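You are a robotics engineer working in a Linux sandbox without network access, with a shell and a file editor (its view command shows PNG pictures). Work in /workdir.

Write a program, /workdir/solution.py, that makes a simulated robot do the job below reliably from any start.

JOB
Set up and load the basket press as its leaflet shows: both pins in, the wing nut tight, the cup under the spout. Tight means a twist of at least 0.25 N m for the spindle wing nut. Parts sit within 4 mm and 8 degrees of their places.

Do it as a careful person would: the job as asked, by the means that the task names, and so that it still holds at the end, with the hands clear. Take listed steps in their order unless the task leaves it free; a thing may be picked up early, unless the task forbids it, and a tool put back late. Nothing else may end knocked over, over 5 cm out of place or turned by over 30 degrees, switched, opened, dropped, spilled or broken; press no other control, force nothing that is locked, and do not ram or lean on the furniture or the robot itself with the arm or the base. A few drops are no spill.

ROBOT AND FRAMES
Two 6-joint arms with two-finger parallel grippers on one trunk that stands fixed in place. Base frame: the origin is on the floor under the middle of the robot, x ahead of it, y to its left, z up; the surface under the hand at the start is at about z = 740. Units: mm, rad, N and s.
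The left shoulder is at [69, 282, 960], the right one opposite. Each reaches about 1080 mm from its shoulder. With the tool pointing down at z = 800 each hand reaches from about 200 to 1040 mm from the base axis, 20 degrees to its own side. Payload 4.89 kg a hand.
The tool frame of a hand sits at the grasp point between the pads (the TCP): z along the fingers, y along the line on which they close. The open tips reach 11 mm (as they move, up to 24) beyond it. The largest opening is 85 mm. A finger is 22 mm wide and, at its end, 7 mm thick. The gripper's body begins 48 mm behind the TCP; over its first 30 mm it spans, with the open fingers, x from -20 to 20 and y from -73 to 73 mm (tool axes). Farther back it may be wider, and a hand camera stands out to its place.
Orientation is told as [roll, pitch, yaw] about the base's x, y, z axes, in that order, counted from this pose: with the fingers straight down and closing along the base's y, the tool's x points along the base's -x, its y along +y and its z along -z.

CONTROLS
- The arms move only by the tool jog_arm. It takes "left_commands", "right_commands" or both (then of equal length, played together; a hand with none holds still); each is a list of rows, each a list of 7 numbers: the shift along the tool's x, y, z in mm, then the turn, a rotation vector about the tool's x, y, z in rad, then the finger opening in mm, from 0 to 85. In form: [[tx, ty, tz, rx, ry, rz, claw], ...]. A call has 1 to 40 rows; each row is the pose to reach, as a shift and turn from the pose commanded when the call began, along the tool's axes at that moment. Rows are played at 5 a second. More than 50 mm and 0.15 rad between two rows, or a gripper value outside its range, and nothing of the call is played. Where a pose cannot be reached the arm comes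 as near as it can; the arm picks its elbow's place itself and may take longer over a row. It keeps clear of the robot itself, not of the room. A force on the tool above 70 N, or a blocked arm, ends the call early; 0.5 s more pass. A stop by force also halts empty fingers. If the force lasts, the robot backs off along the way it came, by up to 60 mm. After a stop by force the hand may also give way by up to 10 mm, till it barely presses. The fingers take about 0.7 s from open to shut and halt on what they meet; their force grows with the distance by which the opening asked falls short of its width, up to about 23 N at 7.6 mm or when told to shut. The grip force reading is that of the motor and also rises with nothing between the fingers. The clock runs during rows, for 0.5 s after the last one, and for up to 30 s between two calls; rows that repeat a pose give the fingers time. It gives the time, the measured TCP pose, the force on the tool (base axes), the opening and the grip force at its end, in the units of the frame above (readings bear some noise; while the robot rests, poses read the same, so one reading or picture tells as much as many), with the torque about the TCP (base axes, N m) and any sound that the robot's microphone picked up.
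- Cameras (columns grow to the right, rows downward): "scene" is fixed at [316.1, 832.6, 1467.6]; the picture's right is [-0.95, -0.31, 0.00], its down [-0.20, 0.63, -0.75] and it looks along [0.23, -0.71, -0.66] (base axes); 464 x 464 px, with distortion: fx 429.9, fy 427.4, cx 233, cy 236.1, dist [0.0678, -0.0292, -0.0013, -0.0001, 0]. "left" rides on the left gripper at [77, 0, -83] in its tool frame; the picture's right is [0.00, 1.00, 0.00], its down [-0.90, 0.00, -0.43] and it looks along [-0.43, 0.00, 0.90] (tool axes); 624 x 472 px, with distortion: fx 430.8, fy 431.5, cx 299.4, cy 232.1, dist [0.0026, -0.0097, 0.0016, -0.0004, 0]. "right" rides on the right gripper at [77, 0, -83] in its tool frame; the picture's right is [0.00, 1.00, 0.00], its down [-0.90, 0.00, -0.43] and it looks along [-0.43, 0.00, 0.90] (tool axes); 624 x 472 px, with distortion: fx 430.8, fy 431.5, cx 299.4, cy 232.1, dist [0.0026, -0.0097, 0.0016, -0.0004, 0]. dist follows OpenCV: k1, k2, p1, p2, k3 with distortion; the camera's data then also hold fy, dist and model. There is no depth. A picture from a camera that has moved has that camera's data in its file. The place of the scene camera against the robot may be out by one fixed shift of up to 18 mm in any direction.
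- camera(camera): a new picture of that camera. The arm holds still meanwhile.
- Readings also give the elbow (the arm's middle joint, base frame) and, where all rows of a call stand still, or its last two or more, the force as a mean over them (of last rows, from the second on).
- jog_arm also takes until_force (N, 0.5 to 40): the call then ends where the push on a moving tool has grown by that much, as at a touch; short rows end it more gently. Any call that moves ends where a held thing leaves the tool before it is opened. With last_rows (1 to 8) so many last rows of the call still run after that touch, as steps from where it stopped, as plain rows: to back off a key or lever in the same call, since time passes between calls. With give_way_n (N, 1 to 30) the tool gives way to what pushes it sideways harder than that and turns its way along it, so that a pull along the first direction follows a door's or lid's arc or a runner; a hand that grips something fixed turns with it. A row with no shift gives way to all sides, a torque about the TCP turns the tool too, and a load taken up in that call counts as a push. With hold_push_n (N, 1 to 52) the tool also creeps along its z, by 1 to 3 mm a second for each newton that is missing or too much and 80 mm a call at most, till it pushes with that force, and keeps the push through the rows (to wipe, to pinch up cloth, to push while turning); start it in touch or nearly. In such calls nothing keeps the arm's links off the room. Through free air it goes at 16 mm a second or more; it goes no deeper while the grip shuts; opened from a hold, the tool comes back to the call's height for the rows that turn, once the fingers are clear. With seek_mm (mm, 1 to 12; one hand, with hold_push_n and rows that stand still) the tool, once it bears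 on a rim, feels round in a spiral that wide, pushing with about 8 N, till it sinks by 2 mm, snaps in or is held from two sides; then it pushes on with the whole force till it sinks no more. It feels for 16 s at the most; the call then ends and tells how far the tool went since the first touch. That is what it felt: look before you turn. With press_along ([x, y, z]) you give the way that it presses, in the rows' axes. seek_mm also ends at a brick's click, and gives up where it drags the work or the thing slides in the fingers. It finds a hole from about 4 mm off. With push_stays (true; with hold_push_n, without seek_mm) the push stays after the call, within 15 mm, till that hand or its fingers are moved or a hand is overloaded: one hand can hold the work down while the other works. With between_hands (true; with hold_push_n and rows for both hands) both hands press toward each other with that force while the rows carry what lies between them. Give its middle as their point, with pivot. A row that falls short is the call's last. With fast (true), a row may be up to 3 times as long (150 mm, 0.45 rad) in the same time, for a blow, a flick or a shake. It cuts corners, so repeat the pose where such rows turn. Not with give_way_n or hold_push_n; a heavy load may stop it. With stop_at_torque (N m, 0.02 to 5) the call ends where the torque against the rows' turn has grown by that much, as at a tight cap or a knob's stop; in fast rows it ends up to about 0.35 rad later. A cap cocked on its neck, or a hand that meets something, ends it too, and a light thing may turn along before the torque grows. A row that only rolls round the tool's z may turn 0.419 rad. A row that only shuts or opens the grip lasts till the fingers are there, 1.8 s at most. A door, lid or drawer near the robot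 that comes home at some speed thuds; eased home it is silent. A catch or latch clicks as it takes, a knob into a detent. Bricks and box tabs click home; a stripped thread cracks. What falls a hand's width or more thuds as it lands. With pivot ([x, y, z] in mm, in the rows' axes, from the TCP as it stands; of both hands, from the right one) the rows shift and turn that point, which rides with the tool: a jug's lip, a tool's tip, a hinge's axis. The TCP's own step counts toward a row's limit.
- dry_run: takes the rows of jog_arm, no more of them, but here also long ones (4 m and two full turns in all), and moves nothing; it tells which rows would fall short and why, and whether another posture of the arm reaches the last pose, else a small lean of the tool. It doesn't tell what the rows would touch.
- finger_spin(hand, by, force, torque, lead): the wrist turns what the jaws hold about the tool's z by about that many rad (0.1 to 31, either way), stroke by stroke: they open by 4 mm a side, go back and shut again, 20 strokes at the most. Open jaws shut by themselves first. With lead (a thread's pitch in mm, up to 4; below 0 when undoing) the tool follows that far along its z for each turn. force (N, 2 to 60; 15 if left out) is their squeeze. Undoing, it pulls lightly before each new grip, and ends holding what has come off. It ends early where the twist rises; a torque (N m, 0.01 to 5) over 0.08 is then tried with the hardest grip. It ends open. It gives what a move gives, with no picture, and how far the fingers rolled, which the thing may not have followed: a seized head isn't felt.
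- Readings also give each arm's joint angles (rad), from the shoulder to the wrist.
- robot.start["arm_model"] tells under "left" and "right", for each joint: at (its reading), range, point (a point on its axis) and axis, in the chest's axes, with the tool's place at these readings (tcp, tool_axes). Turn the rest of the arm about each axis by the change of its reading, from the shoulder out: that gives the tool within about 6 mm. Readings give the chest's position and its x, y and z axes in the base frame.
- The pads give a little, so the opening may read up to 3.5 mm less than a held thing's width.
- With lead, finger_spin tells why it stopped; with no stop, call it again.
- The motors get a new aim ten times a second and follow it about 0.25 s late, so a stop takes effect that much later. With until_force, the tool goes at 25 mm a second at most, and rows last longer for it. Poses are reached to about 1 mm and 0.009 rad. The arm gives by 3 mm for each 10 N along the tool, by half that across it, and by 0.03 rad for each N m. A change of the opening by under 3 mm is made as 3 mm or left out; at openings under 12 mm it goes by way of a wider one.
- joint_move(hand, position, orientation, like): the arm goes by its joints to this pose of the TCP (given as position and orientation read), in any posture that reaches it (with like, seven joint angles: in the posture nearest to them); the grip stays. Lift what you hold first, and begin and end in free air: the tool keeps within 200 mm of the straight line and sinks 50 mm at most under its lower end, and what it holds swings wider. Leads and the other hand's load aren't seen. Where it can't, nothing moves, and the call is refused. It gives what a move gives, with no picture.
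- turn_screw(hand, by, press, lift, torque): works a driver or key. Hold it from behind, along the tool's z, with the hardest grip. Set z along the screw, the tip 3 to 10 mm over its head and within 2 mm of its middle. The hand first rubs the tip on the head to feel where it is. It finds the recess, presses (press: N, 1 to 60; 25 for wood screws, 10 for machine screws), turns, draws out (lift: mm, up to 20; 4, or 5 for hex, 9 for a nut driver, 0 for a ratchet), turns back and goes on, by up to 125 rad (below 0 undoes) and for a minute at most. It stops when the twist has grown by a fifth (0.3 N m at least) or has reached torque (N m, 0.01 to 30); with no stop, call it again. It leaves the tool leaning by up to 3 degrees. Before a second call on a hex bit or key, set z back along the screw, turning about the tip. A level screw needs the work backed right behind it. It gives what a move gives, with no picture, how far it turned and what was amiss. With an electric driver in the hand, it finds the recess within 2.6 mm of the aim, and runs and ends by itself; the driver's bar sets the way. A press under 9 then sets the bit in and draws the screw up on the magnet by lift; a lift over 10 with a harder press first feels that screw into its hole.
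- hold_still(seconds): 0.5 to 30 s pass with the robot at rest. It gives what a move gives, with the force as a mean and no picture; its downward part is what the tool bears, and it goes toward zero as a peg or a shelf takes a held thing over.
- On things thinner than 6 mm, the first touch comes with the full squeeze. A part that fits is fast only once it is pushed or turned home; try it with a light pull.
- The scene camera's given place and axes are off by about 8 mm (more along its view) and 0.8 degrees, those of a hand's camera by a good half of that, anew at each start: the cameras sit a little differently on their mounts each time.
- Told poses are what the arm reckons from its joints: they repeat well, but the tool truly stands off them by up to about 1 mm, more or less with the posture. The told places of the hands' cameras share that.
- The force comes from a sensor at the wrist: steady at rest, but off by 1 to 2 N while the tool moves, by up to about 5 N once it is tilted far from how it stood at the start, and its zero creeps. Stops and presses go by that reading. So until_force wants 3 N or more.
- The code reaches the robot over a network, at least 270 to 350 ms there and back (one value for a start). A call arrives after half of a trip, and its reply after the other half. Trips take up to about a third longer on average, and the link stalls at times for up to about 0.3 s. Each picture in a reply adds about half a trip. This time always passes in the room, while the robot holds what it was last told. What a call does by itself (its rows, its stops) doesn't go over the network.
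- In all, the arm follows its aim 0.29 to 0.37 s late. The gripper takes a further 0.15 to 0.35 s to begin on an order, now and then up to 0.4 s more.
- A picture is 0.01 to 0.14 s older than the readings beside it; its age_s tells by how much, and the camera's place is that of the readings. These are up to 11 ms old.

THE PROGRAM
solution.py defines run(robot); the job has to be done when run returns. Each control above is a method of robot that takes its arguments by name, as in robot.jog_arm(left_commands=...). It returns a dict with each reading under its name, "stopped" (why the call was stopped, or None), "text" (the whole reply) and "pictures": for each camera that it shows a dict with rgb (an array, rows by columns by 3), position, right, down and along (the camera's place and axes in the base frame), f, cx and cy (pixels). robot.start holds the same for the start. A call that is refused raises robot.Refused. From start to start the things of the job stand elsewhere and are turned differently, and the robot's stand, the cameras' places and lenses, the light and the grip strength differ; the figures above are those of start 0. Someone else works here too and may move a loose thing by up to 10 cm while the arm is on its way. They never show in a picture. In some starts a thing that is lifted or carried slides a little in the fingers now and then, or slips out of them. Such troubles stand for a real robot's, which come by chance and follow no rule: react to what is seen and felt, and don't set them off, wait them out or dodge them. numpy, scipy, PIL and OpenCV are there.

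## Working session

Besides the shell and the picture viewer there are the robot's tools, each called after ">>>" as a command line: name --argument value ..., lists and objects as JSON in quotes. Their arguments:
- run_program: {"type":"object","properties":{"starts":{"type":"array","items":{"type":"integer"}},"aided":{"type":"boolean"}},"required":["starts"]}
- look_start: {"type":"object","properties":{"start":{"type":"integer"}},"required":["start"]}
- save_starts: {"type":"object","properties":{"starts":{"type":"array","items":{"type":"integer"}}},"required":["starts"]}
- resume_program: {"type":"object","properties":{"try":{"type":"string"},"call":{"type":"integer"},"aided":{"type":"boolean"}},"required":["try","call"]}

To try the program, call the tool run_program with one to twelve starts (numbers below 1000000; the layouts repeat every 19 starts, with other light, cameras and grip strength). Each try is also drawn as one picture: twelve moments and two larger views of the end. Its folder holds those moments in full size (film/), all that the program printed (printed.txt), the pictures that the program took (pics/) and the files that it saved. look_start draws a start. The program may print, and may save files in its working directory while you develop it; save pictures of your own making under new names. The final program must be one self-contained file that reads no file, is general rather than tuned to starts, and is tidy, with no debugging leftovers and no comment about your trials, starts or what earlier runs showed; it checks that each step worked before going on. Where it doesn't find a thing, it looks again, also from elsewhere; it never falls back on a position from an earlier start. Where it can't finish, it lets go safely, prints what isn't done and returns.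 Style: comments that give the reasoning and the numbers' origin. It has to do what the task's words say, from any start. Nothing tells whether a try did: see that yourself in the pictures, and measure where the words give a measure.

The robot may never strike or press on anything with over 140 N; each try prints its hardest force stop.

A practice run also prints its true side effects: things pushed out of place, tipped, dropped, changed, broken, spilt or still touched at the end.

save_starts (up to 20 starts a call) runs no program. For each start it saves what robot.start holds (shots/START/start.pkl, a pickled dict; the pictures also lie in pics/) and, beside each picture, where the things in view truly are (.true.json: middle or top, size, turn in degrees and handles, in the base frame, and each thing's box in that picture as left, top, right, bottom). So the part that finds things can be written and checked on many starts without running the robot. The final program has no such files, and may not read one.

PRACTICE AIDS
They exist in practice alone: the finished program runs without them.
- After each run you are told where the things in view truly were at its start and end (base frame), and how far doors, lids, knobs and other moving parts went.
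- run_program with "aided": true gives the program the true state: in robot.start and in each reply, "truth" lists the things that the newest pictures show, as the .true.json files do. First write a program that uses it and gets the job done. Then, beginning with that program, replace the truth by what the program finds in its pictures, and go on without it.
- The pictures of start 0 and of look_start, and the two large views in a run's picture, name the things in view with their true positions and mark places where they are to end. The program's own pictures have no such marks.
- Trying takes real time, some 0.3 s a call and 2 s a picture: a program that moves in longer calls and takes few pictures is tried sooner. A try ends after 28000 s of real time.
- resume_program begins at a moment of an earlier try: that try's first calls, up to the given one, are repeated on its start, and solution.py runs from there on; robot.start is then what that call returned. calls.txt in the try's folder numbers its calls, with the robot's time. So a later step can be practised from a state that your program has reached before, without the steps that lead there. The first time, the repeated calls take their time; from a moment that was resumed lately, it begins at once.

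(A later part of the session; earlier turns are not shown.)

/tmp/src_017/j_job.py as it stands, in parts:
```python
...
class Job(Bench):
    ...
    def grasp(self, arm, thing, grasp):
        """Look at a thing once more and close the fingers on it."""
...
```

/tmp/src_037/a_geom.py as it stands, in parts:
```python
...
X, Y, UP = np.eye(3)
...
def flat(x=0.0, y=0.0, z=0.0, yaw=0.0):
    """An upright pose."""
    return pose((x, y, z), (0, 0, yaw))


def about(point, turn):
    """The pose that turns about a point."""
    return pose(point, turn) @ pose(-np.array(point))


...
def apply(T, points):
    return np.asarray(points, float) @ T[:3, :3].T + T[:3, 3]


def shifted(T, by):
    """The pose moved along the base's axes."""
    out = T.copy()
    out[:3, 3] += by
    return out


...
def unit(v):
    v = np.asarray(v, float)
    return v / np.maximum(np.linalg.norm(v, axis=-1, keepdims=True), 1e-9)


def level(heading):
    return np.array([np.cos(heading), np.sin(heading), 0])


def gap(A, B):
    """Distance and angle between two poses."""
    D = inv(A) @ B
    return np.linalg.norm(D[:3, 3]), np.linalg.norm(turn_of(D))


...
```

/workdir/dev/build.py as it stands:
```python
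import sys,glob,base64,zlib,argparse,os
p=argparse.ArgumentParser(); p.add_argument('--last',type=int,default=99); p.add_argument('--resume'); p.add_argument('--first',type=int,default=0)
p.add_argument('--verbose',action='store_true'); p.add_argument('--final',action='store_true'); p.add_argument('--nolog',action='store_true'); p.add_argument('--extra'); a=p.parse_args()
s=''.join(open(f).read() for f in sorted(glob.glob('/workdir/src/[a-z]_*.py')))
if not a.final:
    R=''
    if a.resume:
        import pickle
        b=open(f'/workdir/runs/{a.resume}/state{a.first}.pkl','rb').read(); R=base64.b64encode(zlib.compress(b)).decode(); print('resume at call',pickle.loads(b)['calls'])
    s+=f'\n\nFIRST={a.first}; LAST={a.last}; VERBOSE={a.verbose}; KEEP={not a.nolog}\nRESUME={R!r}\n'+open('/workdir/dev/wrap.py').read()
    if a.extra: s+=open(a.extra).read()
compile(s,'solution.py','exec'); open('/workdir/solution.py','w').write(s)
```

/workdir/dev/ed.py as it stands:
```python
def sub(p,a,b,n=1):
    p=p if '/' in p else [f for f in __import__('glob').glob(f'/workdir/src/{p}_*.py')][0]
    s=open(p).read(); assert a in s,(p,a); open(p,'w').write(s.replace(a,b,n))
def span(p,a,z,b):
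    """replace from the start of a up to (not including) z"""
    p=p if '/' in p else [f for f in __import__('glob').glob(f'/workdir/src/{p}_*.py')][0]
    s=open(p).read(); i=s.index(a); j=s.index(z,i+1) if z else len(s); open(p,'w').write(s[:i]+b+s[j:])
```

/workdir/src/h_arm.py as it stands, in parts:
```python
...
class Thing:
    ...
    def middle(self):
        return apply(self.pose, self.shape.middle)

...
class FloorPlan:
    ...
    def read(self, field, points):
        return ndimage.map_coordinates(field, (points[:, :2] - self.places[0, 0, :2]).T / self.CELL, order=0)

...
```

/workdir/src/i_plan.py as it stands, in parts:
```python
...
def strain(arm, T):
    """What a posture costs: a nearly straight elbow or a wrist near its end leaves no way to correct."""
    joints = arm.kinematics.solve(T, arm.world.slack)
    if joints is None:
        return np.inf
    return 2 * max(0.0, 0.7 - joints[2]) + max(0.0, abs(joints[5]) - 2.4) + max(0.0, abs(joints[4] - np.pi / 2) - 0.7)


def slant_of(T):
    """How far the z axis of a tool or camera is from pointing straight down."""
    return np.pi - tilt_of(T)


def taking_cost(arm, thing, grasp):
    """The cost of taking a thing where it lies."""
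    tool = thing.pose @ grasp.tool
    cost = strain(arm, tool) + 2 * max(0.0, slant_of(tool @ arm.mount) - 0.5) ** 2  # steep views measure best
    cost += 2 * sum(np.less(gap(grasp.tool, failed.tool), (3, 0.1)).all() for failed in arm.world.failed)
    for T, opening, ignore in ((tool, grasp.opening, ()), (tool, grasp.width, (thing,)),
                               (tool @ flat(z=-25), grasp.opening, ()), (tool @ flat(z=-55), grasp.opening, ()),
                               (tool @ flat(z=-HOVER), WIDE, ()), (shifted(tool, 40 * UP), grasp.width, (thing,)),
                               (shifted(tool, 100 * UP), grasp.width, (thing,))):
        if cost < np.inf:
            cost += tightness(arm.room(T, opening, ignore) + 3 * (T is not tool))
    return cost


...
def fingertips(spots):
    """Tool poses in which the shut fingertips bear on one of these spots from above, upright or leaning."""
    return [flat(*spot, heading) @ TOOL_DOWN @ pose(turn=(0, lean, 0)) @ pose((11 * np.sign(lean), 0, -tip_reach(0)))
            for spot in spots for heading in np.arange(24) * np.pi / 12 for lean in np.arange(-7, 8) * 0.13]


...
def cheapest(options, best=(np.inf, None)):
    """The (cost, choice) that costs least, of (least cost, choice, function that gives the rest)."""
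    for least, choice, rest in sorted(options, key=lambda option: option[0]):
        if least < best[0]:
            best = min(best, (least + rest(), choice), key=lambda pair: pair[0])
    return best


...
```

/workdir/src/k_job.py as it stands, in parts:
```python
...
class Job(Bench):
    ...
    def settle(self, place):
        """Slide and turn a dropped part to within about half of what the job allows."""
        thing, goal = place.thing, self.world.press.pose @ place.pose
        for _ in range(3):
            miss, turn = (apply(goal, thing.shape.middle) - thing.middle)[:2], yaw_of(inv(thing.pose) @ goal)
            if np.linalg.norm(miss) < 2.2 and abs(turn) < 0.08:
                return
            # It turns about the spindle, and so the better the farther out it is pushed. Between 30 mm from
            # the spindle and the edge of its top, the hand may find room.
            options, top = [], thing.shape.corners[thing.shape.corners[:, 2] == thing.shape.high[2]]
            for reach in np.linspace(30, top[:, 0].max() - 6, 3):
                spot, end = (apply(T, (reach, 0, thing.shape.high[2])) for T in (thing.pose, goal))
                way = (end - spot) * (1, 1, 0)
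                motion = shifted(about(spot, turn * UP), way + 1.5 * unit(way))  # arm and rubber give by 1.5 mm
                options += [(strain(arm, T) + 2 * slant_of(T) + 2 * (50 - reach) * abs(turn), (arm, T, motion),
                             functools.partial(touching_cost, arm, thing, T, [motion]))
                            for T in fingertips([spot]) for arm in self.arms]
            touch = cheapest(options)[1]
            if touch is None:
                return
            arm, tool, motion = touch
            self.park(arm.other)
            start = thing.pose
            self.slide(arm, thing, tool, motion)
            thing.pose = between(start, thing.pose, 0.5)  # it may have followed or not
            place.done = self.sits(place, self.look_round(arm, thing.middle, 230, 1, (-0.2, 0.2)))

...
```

```bash
cd /workdir; cat src/c_kit.py | sed -n 1,68p; cat dev/x_turn.py
```

```text
# --------------------------------------------------------------------------------------
# The kit, in mm. The sizes were measured by fitting these shapes to close pictures.
# The press's frame lies on the table under the spindle, with x away from the spout.
# --------------------------------------------------------------------------------------
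TABLE = 740.0  # the table's height in the base frame, as the task gives it
BASE_TOP, FLOOR, POST_TOP, SPINDLE_TOP = 6.0, 65.5, 111.5, 196.0
POST_Y, CUP_X, CUP_LEVEL = 77.0, -116.6, 8.0
HALF_HEIGHT, BAG_HEIGHT, BOARD_HEIGHT, BLOCK_HEIGHT, PLATE_HEIGHT = 72.0, 52.0, 14.0, 26.0, 22.0
BLACK_LUG_TOP, SILVER_LUG_TOP = 53.5, 61.0
PIN_SHAFT, PIN_HEAD = 32.0, 17.5
RIM = FLOOR + HALF_HEIGHT

PRESS = Shape(
    Solid(box(-146.4, 92.3, -104, 104), 0, BASE_TOP, edges="t"),
    *(Solid(disc(5.4, x, y), BASE_TOP, 11, edges="t") for x in (-135.9, 80.2) for y in (-93, 93)),
    Solid(disc(27.7, -116.9), BASE_TOP, 7.4, hole=disc(24.2, -116.9), edges="t"),
    Solid(np.vstack([arc(72, -2.93, 2.93, count=68), arc(68.9, 2.93, -2.93, count=68)]),
          FLOOR, 74.6, edges="t"),
    Solid(disc(72), FLOOR - 3, FLOOR, edges=""),
    Solid(box(-101.6, -68, -14.6, 14.6), FLOOR - 3, 72, edges="t"),
    *(Solid(disc(7.5, 0, y), BASE_TOP, POST_TOP, hole=disc(3.35, 0, y), edges="ts")
      for y in (-POST_Y, POST_Y)),
    Solid(disc(6.9), FLOOR, SPINDLE_TOP - 4, (SPINDLE_TOP + 0.3, 1.8), edges="ts"),
    step=3.0)


def basket_half(lug_top):
    """Ten staves, two hoops, two lugs; x runs from the basket's axis to the middle stave gap."""
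    staves = [Solid(turned(box(53.6, 58.9, -6.55, 6.55), (k - 4.5) * np.pi / 10), 0, 71.6, edges="ts")
              for k in range(10)]
    hoop = np.vstack([arc(60.3, -1.53, 1.53, count=40), arc(58.6, 1.53, -1.53, count=40)])
    lugs = [Solid(disc(8.1, 0, y), lug_top - 6.7, lug_top, hole=disc(3.45, 0, y), edges="tb")
            for y in (-POST_Y, POST_Y)]
    return Shape(*staves, Solid(hoop, 10.4, 24.4, edges="tb"), Solid(hoop, 47.3, 61.3, edges="tb"), *lugs)


def mirrored(half_outline):
    """A whole outline from its half with y >= 0."""
    upper = np.array(half_outline, float)
    return np.vstack([upper[:-1], upper[:0:-1] * (1, -1)])


# The cloth shines grey toward its outline, so that only the hue shows where a bag ends.
BAG = Shape(Solid(
    mirrored([(50, 0), (49.2, 8.3), (47, 16.8), (43.4, 24.8), (38, 32.2), (31.3, 39), (23.2, 44.1), (15.4, 46.6),
              (8.7, 46.8), (4.3, 43.4), (2.1, 37.1), (1.2, 28), (0.7, 19), (1.4, 12.8), (4.4, 7.7), (7.4, 3.7),
              (8.4, 0)]),
    (0, 8), (3, 4), (9, 0.9), 22, (41, 0.6), (46.5, 2.6), (50, 5.3), (BAG_HEIGHT, 8)), step=3.0, by_hue=True)
BOARD = Shape(Solid(np.vstack([arc(50.2, -1.553, 1.553, count=40), arc(8.6, 1.466, -1.466, count=10)]),
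                    0, BOARD_HEIGHT))
BLOCK = Shape(Solid(box(-36.2, 36.2, -10.4, 10.4), 0.3, BLOCK_HEIGHT - 0.3))
PLATE = Shape(Solid(disc(33.9), 0, 8.2, hole=disc(7.9), edges="tb"),
              Solid(disc(16), 8.2, PLATE_HEIGHT, hole=disc(7.9)))
NUT = Shape(Solid(disc(14.2), 0, 22, hole=disc(7.4)),
            Solid(box(13.3, 29.6, -3.8, 3.8), 4.7, 22.8), Solid(box(-29.6, -13.3, -3.8, 3.8), 4.7, 22.8))
CUP = Shape(Solid(disc(24), (0, 2.8), (14, 1.9), (28, 0.9), 41.5, hole=disc(22.5)))
PIN = Shape(Solid(disc(6.9), 0.3, PIN_HEAD - 0.8, (PIN_HEAD - 0.2, 0.45)),
            Solid(disc(2.9), (-PIN_SHAFT, 1.5), 5 - PIN_SHAFT, 0, edges="bs"), step=1.5, cell=0.25)
PIN_BLOCK = Shape(Solid(box(-45, 0, -18, 18), 0, 22, hole=disc(3.8, -25), edges="t"),
                  Solid(box(0, 45, -18, 18), 0, 22, hole=disc(3.8, 25), edges="t"))
# A leaflet's easel, drawn lying on its side: a panel that leans back by 30 degrees, a foot
# plate, and the room between them, where its struts stand.
EASEL = Shape(Solid(np.array([(0, 0), (3, 0), (152, 264), (150, 265)], float), -210, 210),
              Solid(box(0, 193, 0, 2), -210, 210),
              Solid(np.array([(3, 0), (193, 0), (156, 225), (130, 225)], float), -195, 195, edges=""),
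              step=8, cell=1.0, pad=120.0)



# dev only: drop the back board or bag turned, to exercise settle
_aim0 = Job.aim_beside_twin; _RNG = []
def x_aim(job, place, again):
    _aim0(job, place, again)
    if not _RNG: _RNG.append(np.random.default_rng(int(abs(job.arms[0].lens.offset[0, 3]) * 1e5)))
    if not again and (place.name == 'back board' or place.name == 'back mash bag' and _RNG[0].random() < 0.5):
        a = _RNG[0].choice([-1, 1]) * _RNG[0].uniform(0.13, 0.2)
        place.variants = [place.variants[0] @ flat(x=12, yaw=a) @ flat(x=-12)]; say('TURNED on purpose', round(a, 2))
Job.aim_beside_twin = x_aim
```

```bash
cd /workdir; cat > /tmp/e3.py <<'E'
exec(open('/workdir/dev/ed.py').read())
span('k','''            # It turns about the spindle, and so''','''            touch = cheapest(options)[1]''','''            # It turns about the spindle, the better the farther out it is pushed, and best at the end that has
            # to come inward: that keeps its notch on the spindle. A shift is best made in its middle.
            options, top = [], thing.shape.corners[thing.shape.corners[:, 2] == thing.shape.high[2]]
            ends = ((0.0, 10 * abs(turn)), (np.sign(turn), 0.4 * np.linalg.norm((goal - thing.pose)[:2, 3])))
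            for reach, (bearing, cost) in itertools.product(np.linspace(30, top[:, 0].max() - 6, 3), ends):
                spot, end = (apply(T, reach * level(bearing) + thing.shape.high[2] * UP) for T in (thing.pose, goal))
                way = (end - spot) * (1, 1, 0)
                motion = shifted(about(spot, turn * UP), way + 1.5 * unit(way))  # arm and rubber give by 1.5 mm
                options += [(cost + 2 * (50 - reach) * abs(turn) + strain(arm, T) + 2 * slant_of(T), (arm, T, motion),
                             functools.partial(touching_cost, arm, thing, T, [motion]))
                            for T in fingertips([spot]) for arm in self.arms]
''')
sub('i','''    cost += 2 * sum(np.less(gap(grasp.tool, failed.tool), (3, 0.1)).all() for failed in arm.world.failed)
''','''    for failed in arm.world.failed:  # the more it is like a grasp that did not work, the worse
        cost += max(0.0, 2 - min(np.dot(gap(grasp.tool @ flat(yaw=flip), failed.tool), (0.1, 6)) for flip in (0, np.pi)))
''')
sub('i','''                               (tool @ flat(z=-25), grasp.opening, ()), (tool @ flat(z=-55), grasp.opening, ()),
''','''                               *((tool @ flat(z=-back), grasp.opening, ()) for back in (15, 35, 55)),
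''')
E
python /tmp/e3.py; sed -n '/^def taking_cost/,/^def release/p' src/i_plan.py; sed -n 1,260p src/h_arm.py
```

```text
def taking_cost(arm, thing, grasp):
    """The cost of taking a thing where it lies."""
    tool = thing.pose @ grasp.tool
    cost = strain(arm, tool) + 2 * max(0.0, slant_of(tool @ arm.mount) - 0.5) ** 2  # steep views measure best
    for failed in arm.world.failed:  # the more it is like a grasp that did not work, the worse
        cost += max(0.0, 2 - min(np.dot(gap(grasp.tool @ flat(yaw=flip), failed.tool), (0.1, 6)) for flip in (0, np.pi)))
    for T, opening, ignore in ((tool, grasp.opening, ()), (tool, grasp.width, (thing,)),
                               *((tool @ flat(z=-back), grasp.opening, ()) for back in (15, 35, 55)),
                               (tool @ flat(z=-HOVER), WIDE, ()), (shifted(tool, 40 * UP), grasp.width, (thing,)),
                               (shifted(tool, 100 * UP), grasp.width, (thing,))):
        if cost < np.inf:
            cost += tightness(arm.room(T, opening, ignore) + 3 * (T is not tool))
    return cost


def release_pose(world, place, target, hold, width):
# --------------------------------------------------------------------------------------
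# Moving: what stands in the way, and arms that go round it.
# --------------------------------------------------------------------------------------
FAR = 40.0  # clearances are only worked out up to this
TRAVEL_MARGIN = 15.0
TALLEST = 290.0  # nothing on the table is taller than a leaflet on its easel


class Trouble(Exception):
    """A step did not work out; the caller may try it another way."""


class Stuck(Exception):
    """The job cannot go on."""


class Surprise(Trouble):
    """The hand felt something else than it should have, near a point."""

    def __init__(self, point, message):
        super().__init__(message)
        self.point = point


class Lost(Surprise):
    """A thing is no longer where it was thought to be."""

    def __init__(self, thing, message):
        super().__init__(thing.middle, message)
        self.thing = thing


class Thing:
    """Something on the table, with the pose at which it was last seen or left."""

    def __init__(self, shape, T, kind=None, margin=0.0):
        self.shape, self.pose, self.kind, self.margin = shape, T, kind, margin
        self.place = None  # the place in the press that it fills

    @property
    def middle(self):
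        return apply(self.pose, self.shape.middle)

    def balls(self):
        points = self.shape.points[::len(self.shape.points) // 200 + 1]
        return np.c_[points, np.zeros(len(points))]


def moved(T, balls):
    return np.c_[apply(T, balls[:, :3]), balls[:, 3]]


def ball_gap(a, b):
    return (cdist(a[:, :3], b[:, :3]) - a[:, 3:] - b[:, 3]).min()


class FloorPlan:
    """Where the table is bare, apart from the known things on it."""
    CELL = 4.0

    def __init__(self, chart, things):
        self.places, bare = chart.grid(self.CELL), chart.bare(self.CELL)
        for thing in things:
            if thing.kind:  # a part will go, with its shadow and what it hides
                bare |= np.linalg.norm((self.places - thing.middle)[..., :2], axis=2) < thing.shape.radius + 12
        # Specks of a few cells come from the wood's grain and from the rims of shadows.
        self.room, foreign = self.distances(ndimage.median_filter(~bare, 3)), ndimage.median_filter(~bare, 5)
        for thing in things:
            if not thing.kind:
                feet = apply(inv(thing.pose), self.places[foreign])
                foreign[foreign] = thing.shape.distance(feet) > 50
        self.broad = self.distances(self.distances(~foreign) > 35) - 35

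    def distances(self, cells):
        """How far each place is from the marked cells, and from the plan's border."""
        return ndimage.distance_transform_edt(np.pad(~cells, 1))[1:-1, 1:-1] * self.CELL

    def read(self, field, points):
        return ndimage.map_coordinates(field, (points[:, :2] - self.places[0, 0, :2]).T / self.CELL, order=0)

    def bare_room(self, points):
        """How far points are from the table's edge and from all on it but the loose parts."""
        return self.read(self.room, points)

    def broad_room(self, points):
        """How far points are from unknown things that are over 70 mm wide."""
        return self.read(self.broad, points)


class World:
    def __init__(self, table):
        self.table = table
        self.unseen = TALLEST  # the height of what may stand on the table without being known
        self.things, self.press = [], None
        self.floor_plan = None
        self.failed, self.fixed = [], []  # the grasps that did not work, and the easels that did not slide
        self.slack, self.leeway = 0.12, 0.0  # rad kept from the joints' ends; mm added to each clearance

    @contextlib.contextmanager
    def lenient(self, leeway):
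        """Use up the reserve that plans keep, so that a part's slight slide does not undo one."""
        before, self.slack, self.leeway = (self.slack, self.leeway), 0.05, leeway
        try:
            yield
        finally:
            self.slack, self.leeway = before

    def headroom(self, balls):
        """The least height of the balls over the table, and over what may stand on it unseen."""
        balls = balls[balls[:, 0] > 200]  # the shoulders stay behind this, and no part lies there
        heights = self.unseen
        if self.unseen and self.floor_plan:  # a foreign thing with a broad foot may be a stand with rods
            heights = np.where(self.floor_plan.broad_room(balls) < balls[:, 3] + TRAVEL_MARGIN, TALLEST, heights)
        return (balls[:, 2] - balls[:, 3] - self.table - heights).min(initial=FAR)

    def clearance(self, balls, ignore=()):
        """The least distance of the balls from the things on the table."""
        points, radii = balls[:, :3], balls[:, 3]
        least = FAR
        for thing in self.things:
            if thing not in ignore:
                near = np.linalg.norm(points - thing.middle, axis=1) - radii < thing.shape.radius + FAR
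                if near.any():
                    distance = thing.shape.distance(apply(inv(thing.pose), points[near]))
                    least = min(least, (distance - radii[near]).min() - thing.margin)
        return least

    def raised(self, shape, T):
        """A fitted pose, moved up as far as the shape would reach into the table there."""
        return shifted(T, max(0.0, self.table - apply(T, shape.points)[:, 2].min()) * UP)

    def bulk(self, ignore=()):
        return [(thing.shape, thing.pose) for thing in self.things if thing not in ignore]

    def easels(self):
        return [(shape, T) for shape, T in self.bulk() if shape is EASEL]


class Arm:
    def __init__(self, robot, side, world):
        self.robot, self.side, self.world = robot, side, world
        self.outward = 1 if side == "left" else -1
        chest = pose(robot.start["chest position"])
        chest[:3, :3] = np.array(robot.start["chest axes"]).T
        self.kinematics = Kinematics(robot.start["arm_model"][side], chest, self.outward)
        self.lens, self.other = Lens(), None
        self.held, self.hold, self.grasp = None, None, None  # hold: its pose in the tool's frame
        self.note(robot.start)
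        self.told_aim, self.asked_opening = self.told, WIDE  # what was last commanded
        self.mount = inv(self.told) @ View(robot.start["pictures"][side], self.lens, self.screws).told
        self.aside = flat(340, self.outward * 600, TABLE + 400) @ TOOL_DOWN  # where it waits for the other
        self.parked = self.body(self.kinematics.solve(self.aside))
        self.rng = np.random.default_rng(1)

    # ---- readings and pictures
    def note(self, reply):
        def reading(name):
            return np.array(reply[f"{self.side}_{name}"], float)

        self.told = pose(reading("position"), Rotation.from_euler("xyz", reading("orientation")).as_rotvec()) @ TOOL_DOWN
        self.joints = reading("joint angles")[[0, 1, 3, 4, 5, 6]]
        self.screws = self.kinematics.screws(self.joints)
        self.force, self.torque = reading("force"), reading("wrist_torque")
        self.opening, self.squeeze = float(reading("opening")), float(reading("grasp_force"))
        self.stopped = reply["stopped"]
        if self.held:
            self.held.pose = self.tool @ self.hold

    @property
    def tool(self):
        return self.lens.correction(self.screws) @ self.told

    @property
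    def aim(self):
        return self.lens.correction(self.screws) @ self.told_aim

    def fingers(self):
        return [(FINGER, self.tool @ T) for T in finger_poses(min(self.opening, WIDE))]

    def look(self):
        picture = self.robot.camera(camera=self.side)["pictures"][self.side]
        return View(picture, self.lens, self.screws, self.fingers() + self.other.fingers())

    def aimed(self, target, distance, heading=0.0, slant=0.0):
        """The tool pose from which the camera sees the target, slanting by that much toward heading."""
        camera = flat(*target, heading) @ pose(turn=(0, -slant, 0)) @ TOOL_DOWN @ flat(z=-distance, yaw=np.pi / 2)
        return camera @ inv(self.mount @ self.lens.offset)

    def downward(self):
        """The way down, along the tool's axes."""
        return [float(-part) for part in self.aim[2, :3]]

    # ---- plain moves
    def send(self, poses, opening=None, **options):
        """Play tool poses as rows; returns why it stopped early, if it did."""
        if opening is not None:
            self.asked_opening = float(np.clip(opening, 0, WIDE))
        poses = list(poses)
        while poses:
            rows = []
            while poses and len(rows) < 40:
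                step = inv(self.aim) @ poses[0]
                if rows and np.linalg.norm(turn_of(step)) > 3.1416:  # a rotation vector wraps at pi
                    break
                rows.append([*map(float, step[:3, 3]), *map(float, turn_of(step)), self.asked_opening])
                last = self.told_aim @ pose(rows[-1][:3], rows[-1][3:6])
                poses.pop(0)
            reply = self.robot.jog_arm(**{f"{self.side}_commands": rows}, **options)
            self.note(reply)
            self.other.note(reply)
            self.told_aim = self.told if self.stopped or "hold_push_n" in options else last
            if self.held and (self.opening < self.grasp.width / 2 or "left the tool" in str(self.stopped)):
                thing, self.held = self.held, None
                raise Lost(thing, f"the {thing.kind.name} slipped out of the fingers")
            if self.stopped:
                break
        return self.stopped

    def line(self, goal, step=25.0, opening=None, **options):
        return self.send(steps(self.aim, goal, step), opening, **options)

    def rise(self, *heights):
        """Go straight up through these heights, one row each."""
        self.send([shifted(self.aim, height * UP) for height in heights])

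    def grip(self, opening):
        self.send([self.aim] * 2, opening)

    # ---- planned moves
    def body(self, joints):
        """The arm and its hand as balls, for the other arm to keep off."""
        hand = moved(self.kinematics.tool(joints), gripper_balls(round(self.opening)))
        return np.vstack([*self.kinematics.balls(joints), hand[::2]])

    def clearance(self, path, gripper):
        """The least clearance along a list of joint angles: from things and arms, and from the table."""
        other, balls, least = self.other.body(self.other.joints), [], FAR
        for joints in path:
            wrist, links = self.kinematics.balls(joints)
            hand = moved(self.kinematics.tool(joints), gripper)
            balls.append(np.vstack([hand, wrist, links]))
            least = min(least, ball_gap(hand[hand[:, 3] > 8], links), ball_gap(balls[-1], other))
        balls = np.vstack(balls)
        return np.array([min(least, self.world.clearance(balls, [self.held])), self.world.headroom(balls)])

    def room(self, T, opening, ignore=()):
        """The clearance at one tool pose, with the other arm parked; the tips may near the table."""
        world, joints = self.world, self.kinematics.solve(T, self.world.slack)
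        hand = moved(T, gripper_balls(round(opening)))
        if joints is None or hand[:, 2].min() < world.table + 0.4:
            return -np.inf
        wrist, links = self.kinematics.balls(joints)
        bulky = hand[hand[:, 3] > 8]
        body = np.vstack([bulky, wrist, links])
        return world.leeway + min(ball_gap(bulky, links) - 10, ball_gap(body, self.other.parked) - FAR, world.headroom(body),
                                  world.clearance(np.vstack([hand, wrist, links]), ignore))

    def sweep(self, start, end, step, turn):
        """Joint angles from start to end, so close that the tool moves by step and turn at most."""
        tools = [self.kinematics.tool(joints) for joints in np.linspace(start, end, 7)]
```

```bash
cd /workdir; python dev/build.py --extra dev/x_turn.py; ps aux | grep -c "python /tmp"; df -h /workdir | tail -1
```

```text
1
/dev/vda        252G   28G   54G  35% /
```

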